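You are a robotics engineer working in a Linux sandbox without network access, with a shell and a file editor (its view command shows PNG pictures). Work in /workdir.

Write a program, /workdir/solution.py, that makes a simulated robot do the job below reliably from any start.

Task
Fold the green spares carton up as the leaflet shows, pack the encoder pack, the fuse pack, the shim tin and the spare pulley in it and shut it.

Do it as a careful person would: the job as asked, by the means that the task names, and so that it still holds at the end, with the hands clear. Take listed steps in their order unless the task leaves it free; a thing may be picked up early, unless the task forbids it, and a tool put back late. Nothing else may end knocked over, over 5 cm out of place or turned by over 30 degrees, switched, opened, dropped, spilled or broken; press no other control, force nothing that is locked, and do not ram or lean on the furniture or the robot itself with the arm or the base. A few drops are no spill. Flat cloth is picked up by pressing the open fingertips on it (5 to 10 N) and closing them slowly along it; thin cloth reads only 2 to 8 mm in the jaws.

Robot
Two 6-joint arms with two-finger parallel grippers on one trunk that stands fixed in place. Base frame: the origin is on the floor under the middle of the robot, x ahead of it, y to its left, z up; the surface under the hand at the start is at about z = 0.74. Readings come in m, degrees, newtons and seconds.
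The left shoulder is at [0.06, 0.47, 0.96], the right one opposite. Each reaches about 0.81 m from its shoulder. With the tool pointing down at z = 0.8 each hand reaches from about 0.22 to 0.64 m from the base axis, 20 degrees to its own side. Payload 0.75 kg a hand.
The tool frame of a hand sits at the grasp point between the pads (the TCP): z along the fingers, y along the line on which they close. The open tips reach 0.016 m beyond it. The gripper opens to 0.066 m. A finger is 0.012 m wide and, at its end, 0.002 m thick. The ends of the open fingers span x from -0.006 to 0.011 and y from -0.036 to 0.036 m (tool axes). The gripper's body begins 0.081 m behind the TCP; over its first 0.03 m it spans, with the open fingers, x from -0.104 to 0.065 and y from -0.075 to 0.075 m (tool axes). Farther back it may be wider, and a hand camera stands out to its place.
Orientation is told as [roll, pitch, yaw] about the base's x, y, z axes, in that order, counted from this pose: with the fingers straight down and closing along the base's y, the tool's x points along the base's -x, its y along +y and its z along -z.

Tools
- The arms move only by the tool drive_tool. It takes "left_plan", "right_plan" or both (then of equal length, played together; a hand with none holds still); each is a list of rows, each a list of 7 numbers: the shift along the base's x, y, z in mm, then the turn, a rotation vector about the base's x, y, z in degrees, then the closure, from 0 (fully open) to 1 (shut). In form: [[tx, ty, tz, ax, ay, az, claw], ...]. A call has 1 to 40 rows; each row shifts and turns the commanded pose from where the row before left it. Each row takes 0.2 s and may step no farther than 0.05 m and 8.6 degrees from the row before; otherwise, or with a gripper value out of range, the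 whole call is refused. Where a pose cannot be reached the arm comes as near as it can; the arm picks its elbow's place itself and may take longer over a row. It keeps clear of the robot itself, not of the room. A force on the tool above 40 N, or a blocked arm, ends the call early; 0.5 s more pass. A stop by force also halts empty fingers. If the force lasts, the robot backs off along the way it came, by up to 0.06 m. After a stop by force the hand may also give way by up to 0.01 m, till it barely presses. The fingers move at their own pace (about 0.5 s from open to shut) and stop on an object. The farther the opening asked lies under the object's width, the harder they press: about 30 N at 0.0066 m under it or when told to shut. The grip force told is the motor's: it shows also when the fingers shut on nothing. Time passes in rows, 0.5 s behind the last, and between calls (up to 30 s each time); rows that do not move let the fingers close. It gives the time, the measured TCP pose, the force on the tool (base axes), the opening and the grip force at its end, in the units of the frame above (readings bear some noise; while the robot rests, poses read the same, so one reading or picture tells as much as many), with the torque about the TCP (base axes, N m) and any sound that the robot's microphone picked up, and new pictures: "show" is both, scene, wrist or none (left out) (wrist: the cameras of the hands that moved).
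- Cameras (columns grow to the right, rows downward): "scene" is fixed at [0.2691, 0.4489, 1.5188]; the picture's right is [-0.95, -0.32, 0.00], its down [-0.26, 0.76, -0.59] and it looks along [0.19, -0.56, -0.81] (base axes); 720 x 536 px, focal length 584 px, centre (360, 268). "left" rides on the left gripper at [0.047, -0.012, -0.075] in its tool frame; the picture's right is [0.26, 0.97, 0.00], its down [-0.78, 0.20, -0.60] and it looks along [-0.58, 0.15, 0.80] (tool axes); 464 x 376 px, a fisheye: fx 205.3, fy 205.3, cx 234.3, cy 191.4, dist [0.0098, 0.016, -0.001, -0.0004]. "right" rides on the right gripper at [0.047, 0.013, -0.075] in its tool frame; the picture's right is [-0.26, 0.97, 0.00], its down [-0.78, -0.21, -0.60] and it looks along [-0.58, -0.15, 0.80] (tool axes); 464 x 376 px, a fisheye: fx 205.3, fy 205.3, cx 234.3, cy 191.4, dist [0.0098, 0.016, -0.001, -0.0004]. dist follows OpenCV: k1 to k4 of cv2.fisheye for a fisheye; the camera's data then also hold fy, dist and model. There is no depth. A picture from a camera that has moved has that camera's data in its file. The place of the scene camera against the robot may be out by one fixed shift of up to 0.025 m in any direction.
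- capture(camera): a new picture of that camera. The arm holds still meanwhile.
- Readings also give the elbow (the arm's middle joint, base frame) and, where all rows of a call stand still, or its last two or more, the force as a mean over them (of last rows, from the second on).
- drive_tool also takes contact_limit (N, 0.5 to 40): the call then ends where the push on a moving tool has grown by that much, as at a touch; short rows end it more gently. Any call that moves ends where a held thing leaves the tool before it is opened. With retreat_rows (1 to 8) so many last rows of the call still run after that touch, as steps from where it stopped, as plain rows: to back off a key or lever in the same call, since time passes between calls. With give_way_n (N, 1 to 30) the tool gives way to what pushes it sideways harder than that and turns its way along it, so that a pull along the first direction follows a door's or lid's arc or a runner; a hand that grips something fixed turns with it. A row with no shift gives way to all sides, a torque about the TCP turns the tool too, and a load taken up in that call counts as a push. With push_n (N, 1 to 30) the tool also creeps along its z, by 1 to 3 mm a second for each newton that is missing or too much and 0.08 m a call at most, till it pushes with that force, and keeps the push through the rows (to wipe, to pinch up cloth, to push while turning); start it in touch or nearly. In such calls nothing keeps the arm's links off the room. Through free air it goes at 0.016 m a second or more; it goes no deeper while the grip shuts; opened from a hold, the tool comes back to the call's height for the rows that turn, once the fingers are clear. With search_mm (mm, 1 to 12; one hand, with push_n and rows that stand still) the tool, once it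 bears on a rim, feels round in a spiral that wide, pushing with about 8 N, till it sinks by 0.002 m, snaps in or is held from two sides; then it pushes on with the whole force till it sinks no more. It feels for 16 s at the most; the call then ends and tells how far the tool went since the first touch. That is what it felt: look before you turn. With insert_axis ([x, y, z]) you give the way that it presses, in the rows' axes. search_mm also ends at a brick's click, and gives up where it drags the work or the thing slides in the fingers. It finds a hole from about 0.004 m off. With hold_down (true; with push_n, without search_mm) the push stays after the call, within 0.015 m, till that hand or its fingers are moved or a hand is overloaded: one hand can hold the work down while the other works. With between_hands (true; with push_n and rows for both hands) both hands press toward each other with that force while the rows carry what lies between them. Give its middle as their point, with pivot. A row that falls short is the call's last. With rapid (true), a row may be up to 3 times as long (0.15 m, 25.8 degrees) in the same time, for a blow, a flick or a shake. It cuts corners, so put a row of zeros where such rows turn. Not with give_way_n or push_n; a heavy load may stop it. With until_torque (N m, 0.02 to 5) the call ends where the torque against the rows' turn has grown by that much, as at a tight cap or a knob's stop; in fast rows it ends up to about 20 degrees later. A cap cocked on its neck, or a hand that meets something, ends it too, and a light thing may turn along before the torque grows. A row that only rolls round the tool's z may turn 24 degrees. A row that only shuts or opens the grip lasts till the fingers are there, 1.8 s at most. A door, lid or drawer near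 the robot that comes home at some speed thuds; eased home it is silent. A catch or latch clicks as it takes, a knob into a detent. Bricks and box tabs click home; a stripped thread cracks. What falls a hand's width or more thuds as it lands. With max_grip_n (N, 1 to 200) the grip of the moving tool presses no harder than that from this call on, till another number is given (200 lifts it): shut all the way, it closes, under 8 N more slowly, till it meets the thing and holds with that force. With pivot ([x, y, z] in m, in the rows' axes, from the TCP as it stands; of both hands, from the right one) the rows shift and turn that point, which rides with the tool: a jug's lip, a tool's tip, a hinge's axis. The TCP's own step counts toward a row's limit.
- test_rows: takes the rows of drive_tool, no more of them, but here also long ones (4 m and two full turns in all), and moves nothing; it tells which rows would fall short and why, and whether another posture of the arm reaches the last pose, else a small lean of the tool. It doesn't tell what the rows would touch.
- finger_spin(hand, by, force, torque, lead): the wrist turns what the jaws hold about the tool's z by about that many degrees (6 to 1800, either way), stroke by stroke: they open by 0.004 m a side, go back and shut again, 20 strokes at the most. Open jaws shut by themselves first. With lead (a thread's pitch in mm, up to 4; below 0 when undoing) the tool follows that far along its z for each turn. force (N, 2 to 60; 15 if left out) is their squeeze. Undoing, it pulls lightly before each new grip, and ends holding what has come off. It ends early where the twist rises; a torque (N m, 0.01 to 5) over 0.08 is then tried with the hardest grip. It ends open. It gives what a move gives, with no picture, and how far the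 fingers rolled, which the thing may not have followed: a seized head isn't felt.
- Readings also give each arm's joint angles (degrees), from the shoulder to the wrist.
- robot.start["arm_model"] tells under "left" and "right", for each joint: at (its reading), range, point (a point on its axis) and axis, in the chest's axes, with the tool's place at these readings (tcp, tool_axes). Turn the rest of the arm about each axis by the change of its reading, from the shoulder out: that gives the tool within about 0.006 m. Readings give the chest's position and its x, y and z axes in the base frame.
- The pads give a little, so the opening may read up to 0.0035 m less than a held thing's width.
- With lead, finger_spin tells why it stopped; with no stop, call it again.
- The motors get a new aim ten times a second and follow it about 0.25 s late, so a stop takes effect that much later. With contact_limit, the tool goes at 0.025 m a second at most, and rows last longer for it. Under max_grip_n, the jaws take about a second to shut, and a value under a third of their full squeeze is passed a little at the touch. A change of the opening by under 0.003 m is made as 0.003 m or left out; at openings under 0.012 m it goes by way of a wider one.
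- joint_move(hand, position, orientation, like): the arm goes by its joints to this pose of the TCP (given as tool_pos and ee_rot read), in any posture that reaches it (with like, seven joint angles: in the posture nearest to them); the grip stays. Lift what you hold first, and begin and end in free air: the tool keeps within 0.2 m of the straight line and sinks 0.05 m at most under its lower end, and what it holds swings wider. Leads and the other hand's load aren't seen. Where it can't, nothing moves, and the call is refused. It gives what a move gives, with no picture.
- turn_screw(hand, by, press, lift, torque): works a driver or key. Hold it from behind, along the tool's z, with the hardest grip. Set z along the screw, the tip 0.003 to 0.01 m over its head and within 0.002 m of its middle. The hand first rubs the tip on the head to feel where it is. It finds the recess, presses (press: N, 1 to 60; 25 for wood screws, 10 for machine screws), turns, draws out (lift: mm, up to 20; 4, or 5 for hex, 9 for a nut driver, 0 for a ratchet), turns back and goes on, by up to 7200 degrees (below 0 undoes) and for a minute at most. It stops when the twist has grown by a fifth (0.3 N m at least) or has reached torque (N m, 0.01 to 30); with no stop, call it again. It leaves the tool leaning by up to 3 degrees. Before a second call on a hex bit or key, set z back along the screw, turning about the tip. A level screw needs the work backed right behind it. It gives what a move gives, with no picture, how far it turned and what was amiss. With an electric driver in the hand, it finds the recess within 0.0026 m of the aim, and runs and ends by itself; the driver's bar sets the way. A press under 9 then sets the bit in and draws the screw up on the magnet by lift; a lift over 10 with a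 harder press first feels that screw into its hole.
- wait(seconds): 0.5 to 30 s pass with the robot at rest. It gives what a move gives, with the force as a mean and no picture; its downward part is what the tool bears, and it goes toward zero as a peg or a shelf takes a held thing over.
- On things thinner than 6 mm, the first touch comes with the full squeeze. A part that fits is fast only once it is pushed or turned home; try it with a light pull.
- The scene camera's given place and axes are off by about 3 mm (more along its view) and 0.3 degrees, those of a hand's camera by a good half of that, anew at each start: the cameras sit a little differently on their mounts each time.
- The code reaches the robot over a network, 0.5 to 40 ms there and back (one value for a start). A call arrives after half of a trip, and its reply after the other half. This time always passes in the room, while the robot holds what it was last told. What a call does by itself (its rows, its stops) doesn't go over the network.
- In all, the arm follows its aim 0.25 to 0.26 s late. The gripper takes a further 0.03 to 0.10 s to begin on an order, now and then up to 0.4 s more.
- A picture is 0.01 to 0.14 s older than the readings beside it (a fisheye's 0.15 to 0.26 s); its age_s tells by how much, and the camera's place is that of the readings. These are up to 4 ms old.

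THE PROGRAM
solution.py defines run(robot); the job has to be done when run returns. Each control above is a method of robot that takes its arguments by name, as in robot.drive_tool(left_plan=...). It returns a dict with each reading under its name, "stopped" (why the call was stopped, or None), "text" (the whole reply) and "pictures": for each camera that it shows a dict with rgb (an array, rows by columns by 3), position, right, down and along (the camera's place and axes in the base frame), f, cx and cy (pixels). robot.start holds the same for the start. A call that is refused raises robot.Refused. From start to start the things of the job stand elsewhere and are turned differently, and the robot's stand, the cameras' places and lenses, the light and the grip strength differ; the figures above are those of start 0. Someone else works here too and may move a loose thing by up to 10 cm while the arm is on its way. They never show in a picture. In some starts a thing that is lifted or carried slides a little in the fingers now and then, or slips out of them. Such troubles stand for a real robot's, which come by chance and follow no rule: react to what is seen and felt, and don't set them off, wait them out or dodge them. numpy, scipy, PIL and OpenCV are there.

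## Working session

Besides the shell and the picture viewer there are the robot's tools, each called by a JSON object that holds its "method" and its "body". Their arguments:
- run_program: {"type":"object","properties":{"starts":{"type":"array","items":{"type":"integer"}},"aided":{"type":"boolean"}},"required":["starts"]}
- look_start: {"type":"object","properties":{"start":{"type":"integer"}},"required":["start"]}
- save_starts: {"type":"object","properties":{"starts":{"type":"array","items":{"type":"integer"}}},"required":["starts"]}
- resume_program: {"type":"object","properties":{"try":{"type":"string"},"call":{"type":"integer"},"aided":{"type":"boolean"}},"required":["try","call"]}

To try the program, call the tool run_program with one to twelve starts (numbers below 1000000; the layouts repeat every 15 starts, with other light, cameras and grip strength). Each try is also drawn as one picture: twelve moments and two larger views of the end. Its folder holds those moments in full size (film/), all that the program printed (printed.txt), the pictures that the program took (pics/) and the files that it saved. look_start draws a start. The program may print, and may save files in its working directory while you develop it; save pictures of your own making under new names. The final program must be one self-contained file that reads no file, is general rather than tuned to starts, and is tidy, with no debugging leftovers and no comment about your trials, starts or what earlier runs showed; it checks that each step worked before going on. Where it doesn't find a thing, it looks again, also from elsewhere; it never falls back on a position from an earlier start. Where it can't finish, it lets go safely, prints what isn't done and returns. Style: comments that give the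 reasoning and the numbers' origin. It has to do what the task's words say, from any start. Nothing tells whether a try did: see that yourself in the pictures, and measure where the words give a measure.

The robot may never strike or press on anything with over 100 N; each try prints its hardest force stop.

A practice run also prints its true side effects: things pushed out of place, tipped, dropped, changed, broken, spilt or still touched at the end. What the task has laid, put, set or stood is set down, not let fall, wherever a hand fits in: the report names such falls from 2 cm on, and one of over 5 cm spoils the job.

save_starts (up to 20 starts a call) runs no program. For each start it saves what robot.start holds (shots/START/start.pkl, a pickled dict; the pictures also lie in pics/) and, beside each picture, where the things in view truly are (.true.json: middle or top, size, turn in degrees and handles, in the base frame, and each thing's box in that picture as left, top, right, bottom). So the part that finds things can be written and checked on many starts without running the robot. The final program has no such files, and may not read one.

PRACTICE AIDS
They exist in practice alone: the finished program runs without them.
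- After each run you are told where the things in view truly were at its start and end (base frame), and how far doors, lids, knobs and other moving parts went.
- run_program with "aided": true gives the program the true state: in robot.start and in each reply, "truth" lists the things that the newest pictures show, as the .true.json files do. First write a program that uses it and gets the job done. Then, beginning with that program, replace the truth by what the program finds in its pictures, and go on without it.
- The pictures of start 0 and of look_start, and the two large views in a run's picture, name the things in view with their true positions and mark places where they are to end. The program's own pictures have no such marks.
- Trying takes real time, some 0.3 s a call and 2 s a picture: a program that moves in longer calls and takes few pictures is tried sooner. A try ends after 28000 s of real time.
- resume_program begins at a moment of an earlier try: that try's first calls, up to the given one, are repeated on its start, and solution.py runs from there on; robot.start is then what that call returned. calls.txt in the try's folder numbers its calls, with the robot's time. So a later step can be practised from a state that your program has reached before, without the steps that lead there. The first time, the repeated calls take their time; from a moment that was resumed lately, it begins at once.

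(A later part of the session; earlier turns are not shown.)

```bash
cd /workdir; cat src/d_arm.py
```

```text
# ---------------------------------------------------------------- the arms

DOWN = np.diag([-1., 1, -1])  # the tool's axes with the fingers down, closing along y
OPEN = 66.
BETWEEN, LOWER = V(3, 0, 16), V(3, OPEN / 2, 16)  # between the fingertips; the near one, open
# Links and ranges as in robot.start['arm_model'], whose third joint never moves.
UPPER_ARM, FOREARM, HAND = V(60, 0, 300), 300., 200.
LOWEST, HIGHEST = V(-172, -101, 16, -172, -102, -172), V(172, 68, 175, 172, 123, 172)
# Measured by pressing on the table (N m/rad) and by reversing each joint (degrees).
STIFFNESS = V(67, 270, 210, 40, 110, 10)
SLACK = V(0.12, 0.68, 0.44, 0.11, 0.19, 0.12)


def forward(shoulder, q):
    upper = rz(q[0]) @ ry(q[1])
    lower = upper @ ry(q[2])
    R = lower @ rz(q[3]) @ ry(q[4]) @ rz(q[5])
    return shoulder + upper @ UPPER_ARM + FOREARM * lower[:, 2] + HAND * R[:, 2], R


def inverse(shoulder, p, R, near):
    """Joint angles for a pose, the nearest to `near`. Out of reach, the elbow is straight."""
    wrist = p - HAND * R[:, 2] - shoulder
    upper, kink = norm(UPPER_ARM), np.arctan2(UPPER_ARM[0], UPPER_ARM[2])
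    bend = np.arccos(np.clip((wrist @ wrist - upper ** 2 - FOREARM ** 2) / (2 * upper * FOREARM), -1, 1))
    pitch = (np.arctan2(norm(wrist[:2]), wrist[2]) - kink
             - np.arctan2(FOREARM * np.sin(bend), upper + FOREARM * np.cos(bend)))
    arm = np.degrees([np.arctan2(wrist[1], wrist[0]), pitch, bend + kink])
    M = (rz(arm[0]) @ ry(arm[1] + arm[2])).T @ R
    q = np.r_[arm, np.degrees([np.arctan2(M[1, 2], M[0, 2]), np.arccos(np.clip(M[2, 2], -1, 1)),
                               np.arctan2(M[2, 1], -M[2, 0])])]
    flipped = q * [1, 1, 1, 1, -1, 1] + [0, 0, 0, 180, 0, 180]
    return near + min((wrap(q - near), wrap(flipped - near)), key=lambda d: abs(d).sum())


def in_range(q):
    return bool(np.all((q > LOWEST) & (q < HIGHEST)))


class To:
    """A point on a hand's way: where its tip is, how it is turned from fingers-down, how wide
    it is open (None: as before) and the force it exerts there."""

    def __init__(self, at=None, R=None, width=None, force=(0, 0, 0)):
        self.at, self.R, self.width, self.force = at, R, width, V(*force)


class Frame:
    """Upright axes on the table, mirrored left to right if side is -1."""

    def __init__(self, pose=(0, 0, 0), side=1):
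        self.origin, self.mirror = V(*pose[:2], TABLE), np.diag([1., side, 1])
        self.axes = rz(pose[2]) @ self.mirror


def jacobian(shoulder, q, tip):
    """What a degree of each joint does to a point of the tool (mm, base axes) and to the
    tool's attitude (degrees, its own axes)."""
    p, R = forward(shoulder, q)
    moved = [forward(shoulder, q + d) for d in np.eye(6) * 0.01]
    return np.stack([np.r_[P - p + (Q - R) @ tip, np.degrees((R.T @ Q)[[2, 0, 1], [1, 2, 0]])]
                     for P, Q in moved], 1) / 0.01


class Lag:
    """How far an arm stops short of its aim, learnt by a Kalman filter as it moves. Each joint
    lags by its slack (friction) in the sense it last moved in, by its sag under gravity and by
    some 0.2 degrees that hold only near a posture. The last six figures are the shift and turn
    from the aim as counted here to the robot's own, which is never told."""

    def __init__(self):
        self.sense = np.zeros(6)
        self.x = np.r_[SLACK, 0, -1.4, np.zeros(16)]
        self.P = np.diag(np.r_[0.2 * SLACK, 0.1, 0.7, 0.5, 0.1, 0.3, 0.1, [0.2] * 6, np.zeros(6)] ** 2)

    def lose_aim(self, shoulder, q):
        """At the start and after a stop, the robot's aim is what keeps the arm where it is."""
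        self.sense[:], self.x[18:] = 0, 0
        self.x[18:21] = self.aim(shoulder, q, 0)[0] - forward(shoulder, q)[0]
        self.P[18:], self.P[:, 18:] = 0, 0
        self.P[18:, 18:] = np.diag([4, 4, 6, 1, 1, 0.5]) ** 2

    def follow(self, change):
        self.sense = np.clip(self.sense + change / 0.1, -1, 1)
        keep = np.ones(24)
        keep[12:18] = np.exp(-norm(change) / 30)
        self.x *= keep
        self.P = self.P * np.outer(keep, keep) + np.diag(1 - keep ** 2) * 0.2 ** 2

    def terms(self, q):
        forearm = sind(q[1] + q[2])
        levers = 1, (sind(q[1] + 11) + forearm) / 1.4, forearm, 1, 1, 1
        return np.c_[np.diag(self.sense), np.diag(levers), np.eye(6)]

    def aim(self, shoulder, q, load):
        p, R = forward(shoulder, q + self.terms(q) @ self.x[:18] + load)
        return p - self.x[18:21], R @ turn(-self.x[21:])

    def learn(self, shoulder, q, aim):
        aimed = inverse(shoulder, aim[0] + self.x[18:21], aim[1] @ turn(self.x[21:]), q)
        k = abs(self.sense) == 1
        miss = (aimed - q - self.terms(q) @ self.x[:18])[k].clip(-3, 3)
        H = np.c_[self.terms(q), -np.linalg.inv(jacobian(shoulder, q, np.zeros(3)))][k]
        noise = V(0.1, 0.15, 0.15, 0.3, 0.15, 0.3)[k]
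        gain = self.P @ H.T @ np.linalg.inv(H @ self.P @ H.T + np.diag(noise ** 2))
        self.x += gain @ miss
        self.P -= gain @ H @ self.P


class Arm:
    """Turns a way for the fingertip into rows that allow for friction, load and sag."""

    def __init__(self, name, side, reading):
        self.name, self.side, self.shoulder = name, side, V(60, 470 * side, 960)
        self.frame, self.tip, self.lag, self.load = Frame(), BETWEEN, Lag(), None
        self.mount, self.fixes, self.fix, self.hold_fix = np.zeros(3), [], np.zeros(6), None
        self.q = V(-55 * side, 20, 75, 0, 85, -55 * side)
        self.read(reading)
        self.width = self.opening
        self.restart()

    def read(self, reading):
        angles = reading[self.name + '_ee_rot']
        self.pose = (np.array(reading[self.name + '_tool_pos']) * 1000,
                     Rotation.from_euler('xyz', angles, degrees=True).as_matrix() @ DOWN)
        self.opening = reading[self.name + '_width'] * 1000

    def restart(self):
        self.aim = self.goal = self.pose
        self.q, self.force = self.joints(self.pose), np.zeros(3)
        self.lag.lose_aim(self.shoulder, self.q)

    def settle(self):
        """Makes where the hand is its goal. No joint has to move then, so none lags."""
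        self.goal, self.q, self.lag.sense[:] = self.pose, self.joints(self.pose), 0

    def set_out(self, push=(0, 0, 0)):
        """Friction will act against the way still to go from here, and against a push (mm)."""
        self.q = self.joints((self.pose[0] - self.frame.axes @ push, self.pose[1]))

    def joints(self, pose):
        return inverse(self.shoulder, *pose, self.q)

    def as_read(self, at, R):
        """The reading at which the tip truly is at `at` and the tool truly turned by R."""
        f = self.frame
        R = f.axes @ R @ f.mirror @ DOWN
        return f.origin + f.axes @ at - R @ f.mirror @ self.tip - self.fix[:3], turn(-self.fix[3:]) @ R

    def as_true(self, p, R):
        f, R = self.frame, turn(self.fix[3:]) @ R
        return f.axes.T @ (p + self.fix[:3] + R @ f.mirror @ self.tip - f.origin), f.axes.T @ R @ DOWN @ f.mirror

    @property
    def at(self):
        return self.as_true(*self.pose)[0]

    def levers(self):
        """Metres that the tip moves, in the frame's axes, for a radian of each joint."""
        J = jacobian(self.shoulder, self.q, self.frame.mirror @ self.tip)
        return self.frame.axes.T @ np.degrees(J[:3]) / 1000

    def spring(self):
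        """The tip's stiffness in N/mm."""
        J = self.levers()
        return np.linalg.inv(J / STIFFNESS @ J.T) / 1000

    def make_up(self, force, at, axes=(1, 1, 1)):
        """`force`, grown by most of what the tip still lacks to get to `at` along the given axes."""
        return np.clip(force + 0.6 * self.spring() @ ((at - self.at) * axes) * axes, -9, 9)

    def sway(self, at):
        """The same for the waist alone, which is soft and has next to no friction."""
        lever = self.levers()[:, 0]
        return 0.8 * STIFFNESS[0] * lever * (lever @ (at - self.at) / 1000) / (lever @ lever) ** 2

    def path(self, way, step, swing):
        (p, R), width, force = self.as_true(*self.goal), self.width, self.force
        path, Q = [], self.frame.mirror @ self.frame.axes  # the wrist's roll counts from straight ahead
        for to in way:
            P = p if to.at is None else V(*to.at)
            a = lean_and_yaw(Q @ R)
            by = 0 * a if to.R is None else lean_and_yaw(Q @ to.R) - a
            width = width if to.width is None else to.width
            n = int(max(norm(P - p) / step, norm(by) / swing, norm(to.force - force) / 5) + 0.999) or 1
            path += [(p + (P - p) * s, Q.T @ turn((a + by * s)[:3]) @ rz((a + by * s)[3]), width,
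                      force + (to.force - force) * s) for s in np.arange(1, n + 1) / n]
            p, R, _, force = path[-1]
        return path

    def check(self, path):
        q = self.q
        for at, R, _, _ in path:
            before, q = q, inverse(self.shoulder, *self.as_read(at, R), q)
            if np.any((q < np.minimum(LOWEST, before - 0.5)) | (q > np.maximum(HIGHEST, before + 0.5))):
                raise Trouble(f'the {self.name} arm cannot reach')

    def row(self, at, R, width, force):
        """The row that takes the hand on to one point of a path."""
        self.goal, self.width, self.force = self.as_read(at, R), width, force
        q = self.joints(self.goal)
        self.lag.follow(q - self.q)
        self.q = q
        p, R = self.lag.aim(self.shoulder, q, np.degrees(force @ self.levers() / STIFFNESS))
        shift, by = p - self.aim[0], rotvec(R @ self.aim[1].T)
        share = 1 / max(1, norm(shift) / 49, norm(by) / 8.5)  # the limits of a row
        self.aim = self.aim[0] + share * shift, turn(share * by) @ self.aim[1]
        return [float(x) for x in (*(share * shift), *(share * by), np.clip(1 - width / OPEN, 0, 1))]

    def learn(self):
        """To be called at rest in free air."""
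        self.q = self.joints(self.pose)
        self.lag.learn(self.shoulder, self.q, self.aim)


class Stopped(Trouble):
    """The robot has ended a move early."""


class Bot:
    """The robot and what is known of the table. `near` is the arm on the side that the frame
    calls left and does the work; `far` mostly holds the carton."""

    def __init__(self, robot):
        self.robot = robot
        self.arms = Arm('left', 1, robot.start), Arm('right', -1, robot.start)
        self.table, self.carton, self.holder, self.place = Table(), None, None, None
        self.clicked = False
        self.use(1)

    def use(self, side, on_carton=False):
        self.side, self.on_carton = side, on_carton
        self.near, self.far = self.arms[::side]
        for arm in self.arms:
            arm.frame = Frame(self.carton.pose if on_carton else (0, 0, 0), side)

    def mine(self, name):
        """The full name of the near arm's 'side', 'wing', ..."""
        return f'{self.near.name} {name}'

    def note(self, reading):
        for arm in self.arms:
            arm.read(reading)
        self.clicked |= 'click' in reading['text']
        if reading['stopped']:
            for arm in self.arms:
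                arm.restart()
            raise Stopped(reading['stopped'])
        for arm in self.arms:
            if f'{arm.name} hand out of reach' in reading['text']:
                arm.restart()
                raise Trouble(f'the {arm.name} hand has not got where it was sent')

    def pinch(self, arm, way, what):
        """Shuts a hand on the double front wall. The jaws are sometimes late."""
        self.move(**self.way(arm, way), step=12, rest=4, max_grip_n=200)
        if arm.opening > 11:
            self.wait(1.5)
        if not 4 < arm.opening < 14:
            raise Trouble(f'the {what} is not in the fingers')

    def wait(self, seconds):
        self.note(self.robot.wait(seconds=seconds))

    def move(self, near=(), far=(), step=25, swing=6, rest=0, **options):
        """Plays ways for one or both hands, then `rest` rows of standing still."""
        paths = {arm: arm.path(way, step, swing) for arm, way in ((self.near, near), (self.far, far)) if way}
        rows = max(map(len, paths.values())) + rest
        for arm, path in paths.items():
            arm.check(path)
            path += [path[-1]] * (rows - len(path))
        for i in range(0, rows, 40):
            plans = {arm.name + '_plan': [arm.row(*point) for point in path[i:i + 40]]
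                     for arm, path in paths.items()}
            try:
                reading = self.robot.drive_tool(**plans, **options)
            except self.robot.Refused as refusal:
                reading = dict(self.robot.wait(seconds=0.5), stopped=str(refusal))
            self.note(reading)

    def glide(self, near=(), far=(), within=None, step=40):
        """A move through free air, corrected till the tips are `within` mm of their goals."""
        for _ in range(3):
            self.move(near, far, step=step, swing=7.5, rest=2)
            for arm, way in ((self.near, near), (self.far, far)):
                if way:
                    arm.learn()
            near, far = ([To()] if way and within and norm(arm.at - arm.as_true(*arm.goal)[0]) > within else ()
                         for arm, way in ((self.near, near), (self.far, far)))
            if not near and not far:
                return

    def way(self, arm, way):
        """`way` as the argument that move and glide take for that arm."""
        return {'near' if arm is self.near else 'far': way}

    def view(self, arm):
        """A picture from a hand at rest. Its fix is expected near the mean of the last ones:
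        it changes by some 3 mm and a degree with the posture."""
        picture = self.robot.capture(camera=arm.name)['pictures'][arm.name]
        tcp, R = arm.pose
        if arm.fixes:
            fix = np.mean(arm.fixes[-6:], 0) * [0.8, 0.8, 1, 1, 1, 0.9]  # or it drifts with the carton's pose
            return View(picture, tcp, R @ arm.mount, fix, (4, 4, 3, 2, 2, 1.5))
        return View(picture, tcp, R @ arm.mount, arm.fix, (7, 7, 5, 3, 3, 3))

    def look(self, arm, moved=True, unsure=()):
        """Finds the carton from where a hand is, and with it that hand's fix. `moved` tells that
        it may have been touched since it was last seen. Returns the view."""
        view = self.view(arm)
        if arm.load:
            view.hide(arm.pose[0] + np.array(list(product((-30, 34), (-22, 22), (0, 24)))) @ arm.pose[1].T + view.fix[:3])
        found = locate(self.carton, view, (6, 6, 3) if moved else (1, 1, 0.5), unsure)
        if found is None:
            shifted = self.carton.copy()
            search(shifted, [view], (108, 108, 30))
            found = locate(shifted, view, (20, 20, 6), unsure)
        if found is None:
            raise Trouble('the carton does not look as expected')
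        self.carton, arm.fix = found, view.fix
        arm.fixes.append(view.fix)
        if self.holder:
            self.holder.anchor = self.holder.arm.pose[0]
        self.use(self.side, self.on_carton)
        return view

    def approach(self, arm, way, moved=True, unsure=()):
        """Goes along a way that ends near the carton and looks; again if that was not there."""
        for _ in range(3):
            self.glide(**self.way(arm, way))
            goal, R = arm.as_true(*arm.goal)
            try:
                self.look(arm, moved, unsure)
            except Trouble:  # more of it shows from farther back
                self.glide(**self.way(arm, [To(goal + 45 * R[:, 2])]))
                self.look(arm, True, unsure)
                self.glide(**self.way(arm, [To(goal, R)]))
                return
            here = arm.as_true(*arm.goal)[0]
            arm.goal = arm.as_read(here, R)  # the next move puts the attitude right, too
            if norm(here - goal) < 20:
                return
            way, moved = way[-1:], True
        raise Trouble('the carton is not where it was seen')

    def servo(self, way, extra=(0, 0, 0), axes=(1, 1, 1), again=0, **options):
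        """Takes the near hand through points in touch with the card. After each, `extra` force
        is added for what it still falls short along the given axes (the waist yields 5 mm to a
        newton), and the holder is braced against the push. Returns that force."""
        extra = V(*extra) * axes
        for to in way + way[-1:] * again:
            force, at, far = to.force + extra, to.at, ()
            if self.holder:
                at, far = at + self.holder.drift(), [To(force=self.holder.force(force))]
            for last in (False, False, True):
                self.near.set_out()
                try:
                    self.move([To(at, to.R, to.width, force)], far, **options)
                    break
                except Stopped as stop:  # card that slides between the fingers counts as lost
                    if last or 'left the tool' not in str(stop):
                        raise
            extra = self.near.make_up(extra, at, axes)
            if self.holder:
                self.holder.brace()
        return extra


class Holder:
    """A hand that holds the carton where it has got hold of it."""

    def __init__(self, arm, press, grip):
        """It presses down with one force and can bear the other sideways."""
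        self.arm, self.press, self.grip = arm, -press * UP, grip
        self.anchor, self.extra = arm.pose[0], np.zeros(3)

    def force(self, push):
        """The table's friction takes about half of a push on the carton."""
        along = self.extra - 0.5 * push * [1, 1, 0]
        return self.press + along / max(1, norm(along) / self.grip)

    def drift(self):
        """How far the carton has been pushed along with the hand."""
        return self.arm.frame.axes.T @ (self.arm.pose[0] - self.anchor) * [1, 1, 0]

    def brace(self):
        self.extra[:2] = np.clip(self.extra - 0.5 * self.arm.spring() @ self.drift(), -8, 8)[:2]
```

```bash
cd /workdir; cat src/e_table.py
```

```text
# ---------------------------------------------------------------- laying the table out

# Places for the left fingertips to look down from (x, y, lean away from the robot). From the
# first the two cameras see all but what the fingers hide; the others look behind them.
LOOKOUTS = [(350, 190, 0), (470, 110, 10), (330, 290, 0), (480, 250, 15), (280, 110, 0)]
LOOKOUT_HEIGHT = 240  # over the tallest thing on the table, the 210 mm roller


def anchor(carton, views):
    """A view only tells where the carton is from that hand, whose yaw may be 4 degrees out. The
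    line between the two hands is known better, so all is moved to where they need least fixing."""
    k = [0, 1, 5]
    levers = [np.array([[1, 0, -y], [0, 1, x], [0, 0, 1]])
              for x, y in (np.radians(view.tcp[:2] - carton.pose[:2]) for view in views)]
    by = np.linalg.lstsq(np.vstack([A / view.trust[k, None] for A, view in zip(levers, views)]),
                         np.concatenate([((view.guess - view.fix) / view.trust)[k] for view in views]), rcond=None)[0]
    carton.pose += by
    for A, view in zip(levers, views):
        view.fix[k] += A @ by


def survey(bot, wanted=(), unsure=()):
    """Looks down with both hands till the carton and the wanted items have been seen."""
    missing, carton = set(wanted), None
    for x, y, lean in LOOKOUTS:
        bot.use(1)
        for arm in bot.arms:
            arm.tip = BETWEEN
        bot.glide(*([To((*arm.at[:2], max(arm.at[2], LOOKOUT_HEIGHT - 60))),
                     To((x, y * arm.side, LOOKOUT_HEIGHT), ry(-lean), OPEN)] for arm in bot.arms))
        views = [bot.view(arm) for arm in bot.arms]
        for arm, view in zip(bot.arms, views):
            if not arm.mount.any():
                arm.mount = mount_error(view, arm.pose[1], arm.opening)
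                view.mount = arm.pose[1] @ arm.mount
        guess = (carton or bot.carton or Carton((400, 0, 0))).copy()
        if carton is None:
            search(guess, views, (120, 120, 42) if bot.carton and (x, y, lean) == LOOKOUTS[0] else (144, 204, 90))
        shown = []
        for view in views:
            # From across the carton, a flap that lies looks like one that stands.
            judged = {name: unsure[name] for name in unsure if not (shown and name.startswith('left'))}
            found = locate(carton or guess, view, (3, 3, 1) if carton else (30, 30, 10), judged)
            if found is None:
                view.fix = view.guess
            else:
                carton = bot.carton = found
                shown.append(view)
        if len(shown) == 2:
            anchor(carton, shown)
        for arm, view in zip(bot.arms, views):
            arm.fix = view.fix
            missing -= set(bot.table.take_in(view, arm.side))
        bot.table.note_tall()
        if carton and not missing:
            return
    raise Trouble('not found: ' + ', '.join(sorted(missing) + ['the carton'] * (carton is None)))


# Where the carton is folded (x, y, yaw), and the room that it and the hands need there: toward the
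# robot, away from it, to the right and to the left. Both arms reach all of its front there.
TO_FOLD = (395, 0, 0), 145, 215, 185, 185


# Outermost points of a hand's body in tool axes: the rail's ends and both cameras.
BODY = np.array([(x, y, -78) for x in (-15, 25) for y in (-75, 75)]
                + [(x, y, z) for x, z in ((66, -72), (66, -105), (-105, -90), (-105, -140)) for y in (-28, 28)])


def within_reach(arm, at, R):
    """Whether a hand can stand there, 25 mm short of its full reach, with its body over the
    trays and clear of the robot's platform (x < 172, up to 90 mm over the table)."""
    p, tool = arm.as_read(V(*at), R)
    q = inverse(arm.shoulder, p, tool, V(-50 * arm.side, 20, 80, 0, 80, 0))
    body = p + BODY @ tool.T - TABLE * UP
    return (in_range(q) and 40 < q[2] < 165 and q[1] < 62 and 15 < q[4] and abs(q[5]) < 160
            and body[:, 2].min() > 35 and np.all((body[:, 0] > 185) | (body[:, 2] > 102)))


Grasp = namedtuple('Grasp', 'arm name yaw lean width')
GRASP_HEIGHT = 5  # of the fingertips over an item's foot
CARRIED = GRASP_HEIGHT + 40  # over the trays' rims
ITEM_GRIP = 8     # N: many times an item's weight, and light on the card packs
PACKING_LEAN = -12  # keeps the hand's cameras off the open lid


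def choose_grasp(bot, name, to_pack):
    """The most upright grasp that has room for the fingers, across the narrow side if it can be.
    To go in the carton it has to be across that side and at the packing lean, or it is None."""
    pose, (length, width, _) = bot.table.items[name], ITEMS[name]
    room, options = room_round(bot.table.taken(but=name)), []
    for arm in bot.arms:
        for by in range(0, 360, 90 if length > width else 15):
            yaw, span = wrap(pose[2] + by), length if by % 180 else width
            fingers = pose[:2] + np.outer((1, -1), rz(yaw)[:2, 1]) * (span / 2 + 15)
            tight = max(0, 20 - room[cell(fingers)].min())
            cost = abs(yaw + 20 * arm.side) / 60 + 4 * (span > width) + tight + 6 * (arm.side * pose[1] < 0)
            if abs(yaw) < 150 and (not to_pack or span == width and tight < 10):
                options += [(cost + abs(lean) / 8, Grasp(arm, name, yaw, lean, span))
                            for lean in ([PACKING_LEAN] if to_pack else range(-36, 37, 12))]
    for _, grasp in sorted(options, key=lambda option: option[0]):
        if all(within_reach(grasp.arm, (*pose[:2], z), rz(grasp.yaw) @ ry(grasp.lean)) for z in (GRASP_HEIGHT, 80)):
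            return grasp
    if not to_pack:
        raise Trouble(f'the {name} is out of reach')
    return None


def over(xy, z, yaw, lean, width=None):
    """Fingers that lean reach a little past the item's middle, so that their pads lie on it."""
    return To(V(*xy[:2], z) - rz(yaw)[:, 0] * 7 * sind(lean), rz(yaw) @ ry(lean), width)


def transfer(bot, arm, to, height=110):
    """Brings an empty hand to a place by way of a height that clears the open carton's walls."""
    there = V(*to.at)
    bot.glide(**bot.way(arm, [To((*arm.at[:2], max(arm.at[2], height))),
                              To((*there[:2], max(there[2], height)), to.R, to.width), to]))


def pick_up(bot, name, to_pack=False):
    """Takes an item in the fingers, looking at it from close by first. Returns the grasp."""
    bot.use(1)
    for _ in range(4):
        pose, grasp = bot.table.items[name], choose_grasp(bot, name, to_pack) or choose_grasp(bot, name, False)
        arm, _, yaw, lean, width = grasp
        arm.tip = BETWEEN
        transfer(bot, arm, over(pose, 60, yaw, lean, OPEN))
        view = bot.view(arm)
        seen = find_item(view, colours(view), name, pose, 140)
        if seen is None:
            survey(bot, [name])
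            continue
        turned = wrap(seen[2] - pose[2], 180) if 'pack' in name else 0
        bot.table.items[name] = seen
        if norm(seen[:2] - pose[:2]) < 22 and abs(turned) < 15:
            break
    else:
        raise Trouble(f'the {name} is not where it was seen')
    arm.fix, yaw = view.fix, yaw + turned
    bot.glide(**bot.way(arm, [over(seen, 27, yaw, lean, min(OPEN, width + 22))]), within=2)
    bot.move(**bot.way(arm, [over(seen, GRASP_HEIGHT, yaw, lean)]), step=8, rest=1)
    if arm.at[2] > GRASP_HEIGHT + 7:
        raise Trouble(f'the fingers do not get down beside the {name}')
    bot.move(**bot.way(arm, [To(width=0)]), rest=4, max_grip_n=ITEM_GRIP)
    arm.load = grasp._replace(yaw=yaw)
    check_held(arm.load)
    return arm.load


def is_held(grasp):
    return grasp.width - 6 < grasp.arm.opening < grasp.width + 4  # the pads give by up to 3.5 mm


def check_held(grasp):
    if not is_held(grasp):
        raise Trouble(f'the {grasp.name} is not in the fingers')


def set_down(bot, grasp, xy, yaw, floor, gap):
    """Lowers the held item on to a surface and lets go by `gap` only when it stands there."""
    arm = grasp.arm
    bot.glide(**bot.way(arm, [over(xy, floor + GRASP_HEIGHT + 24, yaw, grasp.lean)]), within=2, step=15)
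    check_held(grasp)
    down = over(xy, floor + GRASP_HEIGHT - 1, yaw, grasp.lean)
    down.force = -2 * UP
    bot.move(**bot.way(arm, [down]), step=6, rest=2)
    if arm.at[2] > down.at[2] + 10:
        raise Trouble(f'the {grasp.name} does not get down')
    bot.move(**bot.way(arm, [To(width=min(OPEN, arm.opening + gap))]), rest=2, max_grip_n=200)
    arm.load = None
    bot.move(**bot.way(arm, [To(arm.at + 25 * arm.as_true(*arm.goal)[1][:, 2])]), step=10)


def kept_clear(bot):
    """The lane that the hands work in and all that the blank sweeps on its way there."""
    taken = (abs(MAP[..., 1] - bot.place[1]) < 200).astype('u1')
    for share in np.linspace(0, 1, 8):
        pose = bot.carton.pose + share * (bot.place - bot.carton.pose)
        for panel in PANELS.values():
            paint(taken, pose[:2] + np.array(panel.outline) @ rz(pose[2])[:2, :2].T)
    return taken


def in_the_way(bot, name):
    return room_round(kept_clear(bot))[cell(bot.table.items[name])] < 35


def lay_aside(bot, grasp):
    """Puts the held item on the nearest free spot from which it can be packed, square to the robot."""
    arm, name, pose = grasp.arm, grasp.name, bot.table.items[grasp.name]
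    lane, room = room_round(kept_clear(bot)), room_round(bot.table.taken(but=name) | (1 - bot.table.seen))
    x, y = MAP[::6, ::6, 0], MAP[::6, ::6, 1]
    cost = norm(MAP[::6, ::6] - pose[:2]) + 20 * np.maximum(0, 65 - room[::6, ::6])
    inward, headroom = arm.shoulder[:2] - MAP[::6, ::6], room_round(bot.table.tall)
    forearm = MAP[::6, ::6] + 130 * inward / norm(inward)[..., None]  # so far it is under the roller's top
    cost += 20 * np.maximum(0, np.maximum(120 - headroom[::6, ::6], 80 - headroom[cell(forearm)]))
    cost[(lane[::6, ::6] < 48) | (x < bot.table.edge() + 50) | (y * arm.side < 0) | (abs(y) > 360)] = np.inf
    square_on = 0 if grasp.width == ITEMS[name][1] else 90
    yaw = grasp.yaw - wrap(grasp.yaw - square_on, 180) if 'pack' in name else grasp.yaw
    spots = MAP[::6, ::6].reshape(-1, 2)[np.argsort(cost, None)[:np.isfinite(cost).sum()]]
    spot, yaw = next(((s, w) for s in spots for w in (yaw, grasp.yaw)
                      if within_reach(arm, (*s, GRASP_HEIGHT), rz(w) @ ry(grasp.lean))
                      and all(within_reach(arm, (s[0] + off, s[1], z), ry(PACKING_LEAN))
                              for off in (-8, 20) for z in (GRASP_HEIGHT, 80))),
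                     (pose[:2], grasp.yaw))
    try:
        bot.glide(**bot.way(arm, [over(pose, CARRIED, grasp.yaw, grasp.lean), over(spot, CARRIED, yaw, grasp.lean)]), step=22)
        set_down(bot, grasp, spot, yaw, 0, 18)
    finally:
        if arm.load and is_held(grasp):  # something is in the arm's way there
            paint(bot.table.tall, footprint(V(*spot, 0), (20, 20, 0)))
    bot.table.items[name] = V(*spot, pose[2] + yaw - grasp.yaw)
    if in_the_way(bot, name):
        raise Trouble(f'there is no free spot for the {name}')


def make_room(bot):
    """Lays aside the items that lie where the carton is to be folded. Someone may move one
    meanwhile, so it ends with a look that finds none there."""
    for _ in range(4):
        survey(bot, ITEMS)
        if bot.place is None:
            bot.place = bot.table.station(*TO_FOLD)
        names = [name for name in ITEMS if in_the_way(bot, name)]
        if not names:
            return
        for name in names:
            lay_aside(bot, pick_up(bot, name))
    raise Trouble('the items do not stay aside')


# ---------------------------------------------------------------- holding the carton

SLANT = rx(-45)             # near hand: the lower finger can slide under a flap
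PRESS = rx(30) @ rz(-90)    # far hand: both fingertips down, the body out of the way


def press_down(bot, at, force, width=None, R=None):
    """Sets the far fingertips on card that lies on the table, wherever they meet it."""
    arm = bot.far
    bot.glide(far=[To(V(*at) + 9 * UP, R, width)], within=2.5)
    bot.move(far=[To(at, force=-6 * UP)], step=5, rest=1)
    for _ in range(3):
        here = arm.at
        arm.settle()
        bot.move(far=[To(force=-force * UP)], rest=1)
        if here[2] - arm.at[2] < 2:
            break
    if abs(arm.at[2] - at[2]) > 9:
        raise Trouble('the holding fingers do not rest on the card')
    bot.holder = Holder(arm, force, force / 2)


def hold(bot, u, v, force=14, look=True, yaw=0, width=OPEN):
    """The far hand presses the carton on the table. While the carton lies tilted on a finger
    it cannot be measured, and the hand's last fix for this attitude is used."""
    arm = bot.far
    arm.tip = BETWEEN
    way = [To((u, v - 10, 90), rz(yaw) @ PRESS, OPEN), To((u, v, 35 if width == OPEN else 55))]
    if look:
        bot.approach(arm, way)
        arm.hold_fix = arm.fix
    else:
        arm.fix = arm.hold_fix
        bot.glide(far=way)
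    bot.move(far=[To(width=width)])
    press_down(bot, (u, v, CARD), force)


def let_go(bot, height=90):
    """The holder takes its force off before it rises, so that it doesn't drag the carton."""
    if bot.holder:
        bot.holder, here = None, bot.far.at
        bot.far.settle()
        bot.move(far=[To(here)] + [To(width=30), To(), To()] * (bot.far.width == 0) + [To(here + 9 * UP)], step=3)
        bot.glide(far=[To(V(*here[:2], height) - V(0, 10, 0))])


def park(bot, arm):
    """The way up and out to an arm's own side of the place, clear of the open lid."""
    f, arm.tip = arm.frame, BETWEEN
    there = f.axes.T @ (V(bot.place[0], bot.place[1] + arm.side * 200, TABLE + 150) - f.origin)
    return [To((*arm.at[:2], max(arm.at[2], 110))), To(there, f.axes.T @ rx(-30 * arm.side) @ f.mirror, OPEN)]


def work_from(bot, side):
    """Makes the hand on that side the near one, with both hands out of each other's way."""
    let_go(bot)
    bot.use(side, on_carton=True)
    bot.glide(park(bot, bot.near), park(bot, bot.far))


def slide(bot, pose):
    """Slides the flat blank to a pose; fingertips grip the card better than the table does. It
    takes both hands, for it pivots under one."""
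    for side in (1, -1):
        bot.use(side, on_carton=True)
        hold(bot, 0, -85, 9, yaw=10 - side * bot.carton.pose[2] / 2)  # the wrist is near the end of its roll
    arms, old, new = (bot.near, bot.far), bot.near.frame, Frame(pose, bot.side)
    R = old.axes.T @ new.axes
    ends = [To(old.axes.T @ (new.origin - old.origin) + R @ arm.at, R @ arm.as_true(*arm.goal)[1]) for arm in arms]
    for arm, end in zip(arms, ends):
        end.force = 3 * (end.at - arm.at) / max(norm(end.at - arm.at), 10) - 9 * UP
    for _ in range(3):
        bot.move(*([end] for end in ends), step=10, swing=3, rest=1)
        short = [(end.at - arm.at) * [1, 1, 0] for arm, end in zip(arms, ends)]
        if norm(short).max() < 4:
            break
        for arm, end, gap in zip(arms, ends, short):
            end.force[:2] = np.clip(end.force + 0.7 * arm.spring() @ gap, -8, 8)[:2]
    bot.carton.pose, bot.holder = pose.copy(), None
    bot.use(bot.side, on_carton=True)
    bot.move(*([To(arm.at), To(arm.at + 12 * UP)] for arm in arms), step=4)
    bot.glide(*([To(arm.at + 60 * UP)] for arm in arms))
    bot.look(bot.far)


def lay_out(bot):
    for _ in range(4):
        if norm(bot.carton.pose[:2] - bot.place[:2]) < 12 and abs(bot.carton.pose[2]) < 3:
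            return
        work_from(bot, 1)
        slide(bot, bot.place)
    raise Trouble('the blank does not slide into place')
```

```bash
cd /workdir; cat src/g_back.py src/h_shut.py
```

```text
# ---------------------------------------------------------------- folding: back and lid

# The lid is too far off to be worked on from the back. So the carton is drawn in for its wings,
# and turned across, its lid to the left arm, for all that hinges the other way. These are its
# poses and the room needed there, as in TO_FOLD. A slanted finger clears a tray 80 mm from its tip.
FOR_WING = {1: ((345, 0, 0), 80, 205, 130, 205), -1: ((345, 0, 0), 80, 205, 205, 130)}
ACROSS = (385, -110, 90), 105, 105, 80, 320
TO_PACK = (345, 0, 0), 80, 100, 130, 130
TO_SHUT = (385, -25, 90), 105, 105, 120, 200
HANGING = rz(-90)  # the hands as they hang, seen from the carton that stands across
FLAPS = dict.fromkeys(('left wing', 'right wing', 'tuck'), 90)
AT_WING = rz(20) @ SLANT  # turned in, the hand stays clear of the trays


def fold_back_ear(bot):
    """It has to stay nearly square, or the rising back wall jams under it."""
    R = rx(-15)
    hold(bot, -2, -35, width=24)
    bot.near.tip = BETWEEN

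    def push(angle, force=0, back=0, up=0):
        at, on = touch('left back ear', {'left side': 90, 'left back ear': angle}, 94, 116, R, (1, -1))
        return To(at - back * on + up * UP, R, 0, force * on)

    sweep_ear(bot, bot.mine('back ear'), push, 159)
    check_fold(bot, bot.mine('back ear'), 92, 86)


def grip_front(bot, v=0, lean=12):
    """The far hand pinches the locked front wall, above anything that lies in the carton."""
    arm, R = bot.far, rx(lean) @ HANGING
    arm.tip = BETWEEN
    tip = V(-58, v, 28 if bot.table.packed or v else 18)
    bot.approach(arm, [To(tip + R[:, 2] * 85, R, 36), To(tip + R[:, 2] * 50)])
    bot.glide(far=[To(tip + R[:, 2] * (54 - tip[2]) / R[2, 2])], within=2)
    bot.pinch(arm, [To(tip), To(width=0)], 'front wall')
    bot.holder = Holder(arm, 4, 12)


def carry(bot, where):
    """Drags the carton to a pose by its front wall, and keeps hold of it."""
    arm, pose = bot.far, bot.table.station(*where)
    grip_front(bot)
    old, new = arm.frame, Frame(pose, bot.side)
    Q, here, R = old.axes.T @ new.axes, arm.at, arm.as_true(*arm.goal)[1]
    there = old.axes.T @ (new.origin - old.origin) + Q @ here
    bot.carton.pose = pose
    bot.move(far=[To(here + 4 * UP), To(there + 4 * UP, Q @ R), To(there, force=-4 * UP)], step=12, swing=4, rest=2)
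    pose[:2] += (old.axes @ (arm.at - there))[:2]
    bot.holder = Holder(arm, 4, 12)
    bot.use(bot.side, on_carton=True)


def bring(bot, where):
    """Carries the carton to a pose unless it is seen to stand there."""
    for _ in range(3):
        off = bot.carton.pose - bot.table.station(*where)
        if norm(off[:2]) < 15 and abs(off[2]) < 7:
            return
        carry(bot, where)
        let_go(bot)
        bot.look(bot.far)
        bot.glide(far=park(bot, bot.far))
    raise Trouble('the carton does not go where it is carried')


def lift_lid(bot, push, top):
    """Bends the back wall's crease, which has the longer lever, and lets it down again."""
    start = bot.carton.angles['back wall']
    bot.move([push(a, 1) for a in np.arange(start + 5, top - 5, 8)], step=12)
    bot.servo([push(top, 1)], again=1)
    bot.wait(DWELL)
    bot.move([push(a, 0) for a in np.linspace(top - 6, top / 2, 8)], step=12)


def float_lid(bot):
    """Leaves the lid off the table, so that a finger gets under its flaps."""
    near, far, under = bot.near, bot.far, V(175, 108, SKIM + 1)
    carry(bot, FOR_WING[bot.side])
    near.tip, R = LOWER, far.as_true(*far.goal)[1]
    bot.move(far=[To(width=20)], rest=1)  # in the fingers it stands askew
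    bot.approach(near, [To(under + (-12, 45, 85), AT_WING, OPEN), To(under + (-10, 40, 20))])
    here = far.at
    bot.glide([To(under + (-10, 32, 6))], within=2)
    bot.move(far=[To(here, width=0), To(), To(), To(here + 20 * UP, ry(-5) @ R)], step=10, rest=1)
    bot.move([To(under + (-8, 24, 1)), To(under)], step=10)
    bot.move(far=[To(here, R, force=-6 * UP)], step=10, rest=1)
    bot.holder = Holder(far, 6, 12)

    def push(angle, force):
        at, on = touch('left wing', {'back wall': angle}, *under[:2], AT_WING)
        return To(V(*at[:2], max(at[2], SKIM)), force=3 * force * on)

    lift_lid(bot, push, 54)
    bot.move([push(14, 0), To(under), To(under + (-10, 35, 6))], step=12)
    let_go(bot)
    bot.glide([To(under + (-10, 40, 20))])
    check_fold(bot, 'back wall', 12, 6)
    bot.glide(far=park(bot, far))


def lower_lid(bot, spot, R, slope):
    """The far hand takes the floating lid down along its arc to a known slope."""
    arm, width = bot.far, 50
    arm.tip, lead = BETWEEN, abs(R[0, 1]) * width / 2  # the finger that meets the lid first

    def on_slope(angle, up=0):
        Q, t = placed({'back wall': angle})['lid']
        return To(Q @ V(spot[0] + lead, spot[1], CARD) + t + (-lead, 0, up), R, width)

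    start = max(slope, bot.carton.angles['back wall'])
    bot.approach(arm, [on_slope(start, 80), on_slope(start, 25)], moved=False)
    bot.move(far=[on_slope(a) for a in np.linspace(start, slope, 3)], step=10)


# A flap of the lid: where the near finger lies under it (u, v), that hand's attitude and opening,
# the force that bends it there and how far; and where, how and how hard the far hand pins the lid.
Flap = namedtuple('Flap', 'name spot R width force top pin pin_R pin_force')
WING_FOLD = Flap('left wing', (162, 111), AT_WING, OPEN, 7, 162, (140, -15), PRESS, 14)
TUCK_FOLD = Flap('tuck', (244, 0), HANGING @ rx(-42), 40, 9, 112, (170, 0), HANGING @ PRESS, 20)


def fold_flap(bot, flap):
    """The near finger goes under a flap while the lid floats, and folds it once the lid is pinned."""
    out, axis = flap.R[:, 2] * [1, 1, 0] / norm(flap.R[:2, 2]), V(*PANELS[flap.name].axis, 0)
    bot.near.tip = BETWEEN + (0, flap.width / 2, 0)

    def outside(by, z):
        return To(V(*flap.spot, z) + by * out, flap.R, flap.width)

    def push(angle, share=1):
        at, on = touch(flap.name, {flap.name: angle}, *flap.spot, flap.R)
        return To(V(*at[:2], max(at[2], SKIM)), force=share * flap.force * on)

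    bot.approach(bot.near, [outside(52, 85), outside(48, 22)])
    lower_lid(bot, flap.pin, flap.pin_R, np.degrees(21 / (flap.spot[0] - 61.5)))  # 21 mm under the flap
    bot.glide([outside(26, 11)], within=2)
    bot.move([outside(16, SKIM + 1), outside(0, SKIM)], step=8)
    if (bot.near.at - outside(0, SKIM).at) @ out > 7:
        raise Trouble(f'the finger does not get under the {flap.name}')
    press_down(bot, (*flap.pin, CARD), flap.pin_force)
    bot.move([push(a) for a in (15, 30, 45, 60)], step=10, rest=1)
    # The push takes up the play in the wrist, which moves the fingertip by up to 10 mm.
    name, floating = flap.name.replace('left', bot.near.name), bot.carton.angles['back wall']
    bot.carton.angles.update({'back wall': 0, name: 60})
    with suppress(Trouble):
        bot.look(bot.near, moved=False, unsure={name: (25, 90)})
    bot.carton.angles['back wall'] = floating
    angles, extra = [60, *range(75, flap.top - 5, 18), flap.top, flap.top], np.zeros(3)
    for before, angle in zip(angles, angles[1:]):  # unturned, the extra force would pull the tip off the edge
        extra = bot.servo([push(angle)], turn(axis * (angle - before)) @ extra)
    bot.wait(DWELL)
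    bot.move([push(a, 0) for a in np.linspace(flap.top - 12, flap.top / 2, 6)], step=10)
    bot.glide([To(push(flap.top / 2).at + 110 * flap.R[:, 2] * [0.4, 0.4, 1])], step=20)
    bot.holder, here = None, bot.far.at
    bot.move(far=[To(here), To(here + (-1, 0, 15)), To(here + (-6, 0, 45))], step=6)
    bot.glide(far=park(bot, bot.far))


def fold_wing(bot):
    """It is left leaning in by some 6 degrees, and will go inside the wall by itself."""
    if bot.carton.angles['back wall'] < 6:
        float_lid(bot)
    bring(bot, FOR_WING[bot.side])
    fold_flap(bot, WING_FOLD)
    bot.glide([To((135, 75, 90), rz(10) @ rx(-18))])
    check_fold(bot, bot.mine('wing'), 97, 90)


def fold_tuck(bot):
    """It is left some 20 degrees short of square: its spring against the front wall is what
    keeps the lid shut."""
    bring(bot, ACROSS)
    fold_flap(bot, TUCK_FOLD)
    bot.glide([To((255, 0, 90), HANGING @ rx(-15), OPEN)])
    check_fold(bot, 'tuck', 68, 55)


def raise_back_wall(bot):
    arm, R = bot.near, HANGING @ SLANT
    grip_front(bot)
    arm.tip = LOWER

    def push(angle, force):
        at, on = touch('lid', dict(FLAPS, **{'back wall': angle}), 203, 0, R)
        return To(V(*at[:2], max(at[2], SKIM)), R, OPEN, 2.5 * force * on)

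    def beside(up):
        return To(push(bot.carton.angles['back wall'] - 7, 0).at + (38, 0, up), R, OPEN)

    bot.approach(arm, [beside(85), beside(25)], unsure={'back wall': (0, 60)})
    bot.move([beside(3), push(bot.carton.angles['back wall'] - 7, 0)], step=10)
    lift_lid(bot, push, 97)
    bot.glide([To(arm.at + (55, 0, 48))], step=20)  # along the fingers, or the upper one catches the tuck
    check_fold(bot, 'back wall', 48, 35)

# ---------------------------------------------------------------- packing and shutting

# Each spare's place (u, v) in the order of packing. They leave room for the fingers, and for
# the tuck and the wings, which come down outside ROOM (least u, most u, most |v|).
SPOTS = {'encoder pack': (-10, 46), 'fuse pack': (25, -47), 'shim tin': (33, 3), 'spare pulley': (-18, -9)}
ROOM = -45, 58, 80
OVER_WALLS = GRASP_HEIGHT + 58


def in_carton(bot, pose):
    """A pose on the table as seen from the carton."""
    return V(*(pose[:2] - bot.carton.pose[:2]) @ rz(bot.carton.pose[2])[:2, :2], pose[2] - bot.carton.pose[2])


def fits(name, pose, margin=0):
    rim = footprint(pose, ITEMS[name], margin)
    return rim[:, 0].min() > ROOM[0] and rim[:, 0].max() < ROOM[1] and abs(rim[:, 1]).max() < ROOM[2]


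def free_spot(bot, name):
    """The item's own spot, or the nearest one that the items already packed leave free."""
    others = [footprint(pose, ITEMS[other]).astype('f4') for other, pose in bot.table.packed.items()]

    def cost(spot):
        fingers = np.add(spot, np.outer((1, -1), (0, ITEMS[name][1] / 2 + 6)))
        rim = np.r_[footprint(V(*spot, 0), ITEMS[name]), fingers, [spot]]
        gap = min((-cv2.pointPolygonTest(other, tuple(p), True) for other in others for p in rim), default=4)
        return norm(np.subtract(spot, SPOTS[name])) + 30 * max(0, 4 - gap)

    return min((spot for spot in product(range(-22, 37, 2), range(-52, 53, 2)) if fits(name, V(*spot, 0), 3)), key=cost)


def pack(bot, name):
    bring(bot, TO_PACK)
    seen = bot.table.items[name]
    if not fits(name, in_carton(bot, seen)):  # else it has slipped out just over its place
        seen = put_in(bot, name)
    if not fits(name, in_carton(bot, seen), -3):
        raise Trouble(f'the {name} lies in the way of the lid')
    bot.table.packed[name] = in_carton(bot, seen)
    del bot.table.items[name]


def put_in(bot, name):
    """Sets an item in the carton. Returns where it is seen to lie then."""
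    grasp = pick_up(bot, name, to_pack=True)
    if grasp.lean != PACKING_LEAN or grasp.width > ITEMS[name][1]:
        lay_aside(bot, grasp)
        grasp = pick_up(bot, name, to_pack=True)
    arm, lean, spot = grasp.arm, grasp.lean, free_spot(bot, name)
    bot.glide(**bot.way(arm, [over(bot.table.items[name], CARRIED, grasp.yaw, lean)]), step=15)
    bot.use(1, on_carton=True)
    beside = (0, 165 * arm.side)
    bot.glide(**bot.way(arm, [over(beside, CARRIED, 0, lean), over(beside, OVER_WALLS, 0, lean)]), step=22)
    check_held(grasp)
    bot.approach(arm, [over(spot, OVER_WALLS, 0, lean)])
    set_down(bot, grasp, spot, 0, CARD, 6)
    bot.glide(**bot.way(arm, [over(spot, 70, 0, lean), over((-15, 0), 80, 0, lean, OPEN)]))
    view = bot.look(arm)
    seen = find_item(view, colours(view), name, bot.carton.pose, 100, CARD)
    if seen is None:
        raise Trouble(f'the {name} is not to be seen in the carton')
    return seen


def behind_lid(angle, u, force=0, back_wall=90):
    """The shut fingers on the lid's back, at u of the blank; `angle` is the sum of its two creases."""
    R, back_wall = HANGING @ rx(-38), min(angle, back_wall)
    at, on = touch('lid', dict(FLAPS, **{'back wall': back_wall, 'lid': angle - back_wall}), u, 0, R, (1, -1))
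    return To(at, R, 0, force * on)


def lid_slope(bot):
    return bot.carton.angles['back wall'] + bot.carton.angles['lid']


def get_behind_lid(bot):
    """Returns the lid's slope."""
    def behind(back, up, width=0):
        to = behind_lid(lid_slope(bot), 198, back_wall=bot.carton.angles['back wall'])
        return To(to.at + (back, 0, up), to.R, width)

    bot.near.tip = BETWEEN
    unsure = {name: (max(0, bot.carton.angles[name] - 18), bot.carton.angles[name] + 18) for name in ('back wall', 'lid')}
    bot.approach(bot.near, [behind(55, 60, OPEN), behind(50, 40, OPEN)], unsure=unsure)
    bot.glide([behind(45, 35), behind(18, 3)], step=20)
    return lid_slope(bot)


def crease_lid(bot):
    """Bending the lid's crease would tip the carton over, so its front wall is pinched for the
    first 45 degrees, from aside, out of the flaps' way."""
    bring(bot, TO_SHUT)
    grip_front(bot, 55, -40)
    start = get_behind_lid(bot)
    bot.move([behind_lid(a, 198, 1.5) for a in np.r_[start:88:8, 88]], step=12)
    bot.servo([behind_lid(a, 196, 3) for a in (95, 105, 115, 125, 135)])
    bot.wait(DWELL)
    bot.move([behind_lid(a, 196) for a in range(125, 60, -10)], step=12)
    bot.holder, out = None, bot.far.at + 45 * bot.far.as_true(*bot.far.goal)[1][:, 2]
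    bot.move(far=[To(width=20), To(), To(out)], step=10)
    bot.glide([To(bot.near.at + (30, 0, 25))])
    bot.carton.angles.update({'back wall': 54, 'lid': 24})


def on_lid(angle, force=0):
    """Near the crease the push cannot tip the carton, and is hard enough to hold it."""
    return behind_lid(angle, np.interp(angle, (80, 110), (190, 163)), force)


AT_FRONT = HANGING @ rx(40)        # the far hand, leaning out of the tuck's swing
AJAR = {'back wall': 52, 'lid': 54}  # where the lid springs back to if the tuck does not hold it


def swing_lid_over(bot):
    """The far hand stands before the carton against the push. The tuck ends 30 mm over the wall."""
    start = get_behind_lid(bot)
    bot.far.tip = BETWEEN
    bot.approach(bot.far, [To((-100, 0, 120), AT_FRONT, OPEN), To((-85, 0, 80))], moved=False)
    bot.glide(far=[To((-80, 0, 70), width=0), To((-72, 0, 38))], step=20)
    bot.move(far=[To((-65, 0, 38))], step=5)
    bot.holder = Holder(bot.far, 0, 10)
    bot.servo([on_lid(a, np.interp(a, (80, 110, 130), (0.5, 3, 5))) for a in np.r_[min(start, 110):143:8, 147]])
    bot.holder = None
    bot.move(far=[To((-78, 0, 40))], step=6)


def under_tuck(slope, u):
    """The far tip at u, 6 mm lower than the tuck's end, which catches on a finger from 20 mm up."""
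    Q, t = placed({'back wall': 90, 'lid': slope - 90})['lid']
    crease = Q @ V(218, 0, CARD / 2) + t
    return V(u, 0, max(48, crease[2] - np.sqrt(35 ** 2 - min(crease[0] - u - 3, 28) ** 2) - 6))


class Tucking:
    """The tuck would land on the front wall. So the far fingers, leaning so that their face is
    upright, push its end in and guide it down. The near hand counts from where it was when the
    lid was measured, and has to stay over the lid's arc, or it takes the carton along."""

    def __init__(self, bot):
        self.bot, near = bot, bot.near
        bot.glide(far=[To((-92, 0, 60)), To((-95, 0, 92), HANGING @ rx(27), OPEN)])
        bot.carton.angles.update({'back wall': 90, 'lid': 59})
        bot.look(bot.far, unsure={'lid': (46, 72), 'tuck': (8, 68)})
        self.start = lid_slope(bot)
        self.goal, self.at = (at - on_lid(self.start).at for at in (near.as_true(*near.goal)[0], near.at))
        self.force, self.extra, self.more = near.force, np.zeros(3), np.zeros(3)
        bot.carton.angles.update(AJAR)

    def slope(self):
        return self.start + 1.05 * ((on_lid(self.start).at + self.at) - self.bot.near.at)[2]

    def step(self, slope, press, u, push):
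        """Moves both hands; the near one takes the far one's push. Returns the far one's goal."""
        near, face = self.bot.near, under_tuck((slope + self.slope()) / 2, u)
        self.bot.far.set_out()
        self.bot.move([To(on_lid(slope).at + self.goal, force=self.force + self.extra - (0.8 * push, 0, press))],
                      [To(face, force=self.more + (push, 0, 0))], step=5)
        self.extra += near.sway(on_lid(self.slope()).at + self.at)
        return face

    def push_in(self, slope, *steps):
        for u, push in steps:
            self.more = self.bot.far.make_up(self.more, self.step(slope, 0, u, push), (1, 1, 0))

    def lid_goes_down(self, u):
        """Once the tuck is in, the fingers make way for the lid."""
        press = 0
        while press < 14 and (before := self.slope()) < 174:
            self.step(before + 6, press, u - max(0, before - 166), 4)
            press += 4 * (self.slope() < before + 2)
        return self.slope() >= 174


def tuck_in(bot):
    """If the tuck still meets the wall, the lid is let up again and the fingers push farther."""
    swing_lid_over(bot)
    hands = Tucking(bot)
    bot.glide(far=[To(width=0), To(), To(under_tuck(hands.start, -88)), To(under_tuck(hands.start, -77))],
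              within=2, step=15)
    hands.push_in(hands.start, (-70, 0), (-65, 1), (-60, 2.5))
    for u in (-48, -44, -41):  # the wall's inner face is at -53
        hands.push_in(hands.start, (u - 5, 4), (u, 4), (u, 4))
        if hands.lid_goes_down(u - 1):
            break
        hands.step(hands.start, -4, u - 1, 4)
    else:
        raise Trouble('the tuck does not go behind the front wall')
    bot.move([on_lid(177, 6)], [To(bot.far.at + (-9, 0, 5)), To((-78, 0, 54))], step=4)


def shut_lid(bot):
    if lid_slope(bot) < 165:
        bring(bot, TO_SHUT)
        tuck_in(bot)
    else:  # the tuck is in already
        bot.near.tip = BETWEEN
        bot.approach(bot.near, [To(on_lid(180).at + up * UP, on_lid(180).R, OPEN) for up in (70, 45)])
        bot.glide([To(on_lid(180).at + 20 * UP, width=0), To(), To()], within=2)
    bot.near.set_out(-5 * UP)
    bot.move([on_lid(180, 6), on_lid(185, 10)], step=4, rest=2)
    bot.wait(DWELL)
    bot.move([on_lid(182), To(on_lid(180).at + 25 * UP)], step=4)
    bot.carton.angles.update({'back wall': 88, 'lid': 90, 'tuck': 90})
    bot.glide([To((110, 0, 120), width=OPEN)], [To((-120, 0, 90), AT_FRONT, OPEN)])
    bot.wait(DWELL)
    bot.look(bot.far, unsure={'lid': (30, 96)})
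    if lid_slope(bot) < 165:
        bot.carton.angles.update(AJAR, tuck=68)
    if lid_slope(bot) < 177:
        raise Trouble('the lid has not stayed shut')
```

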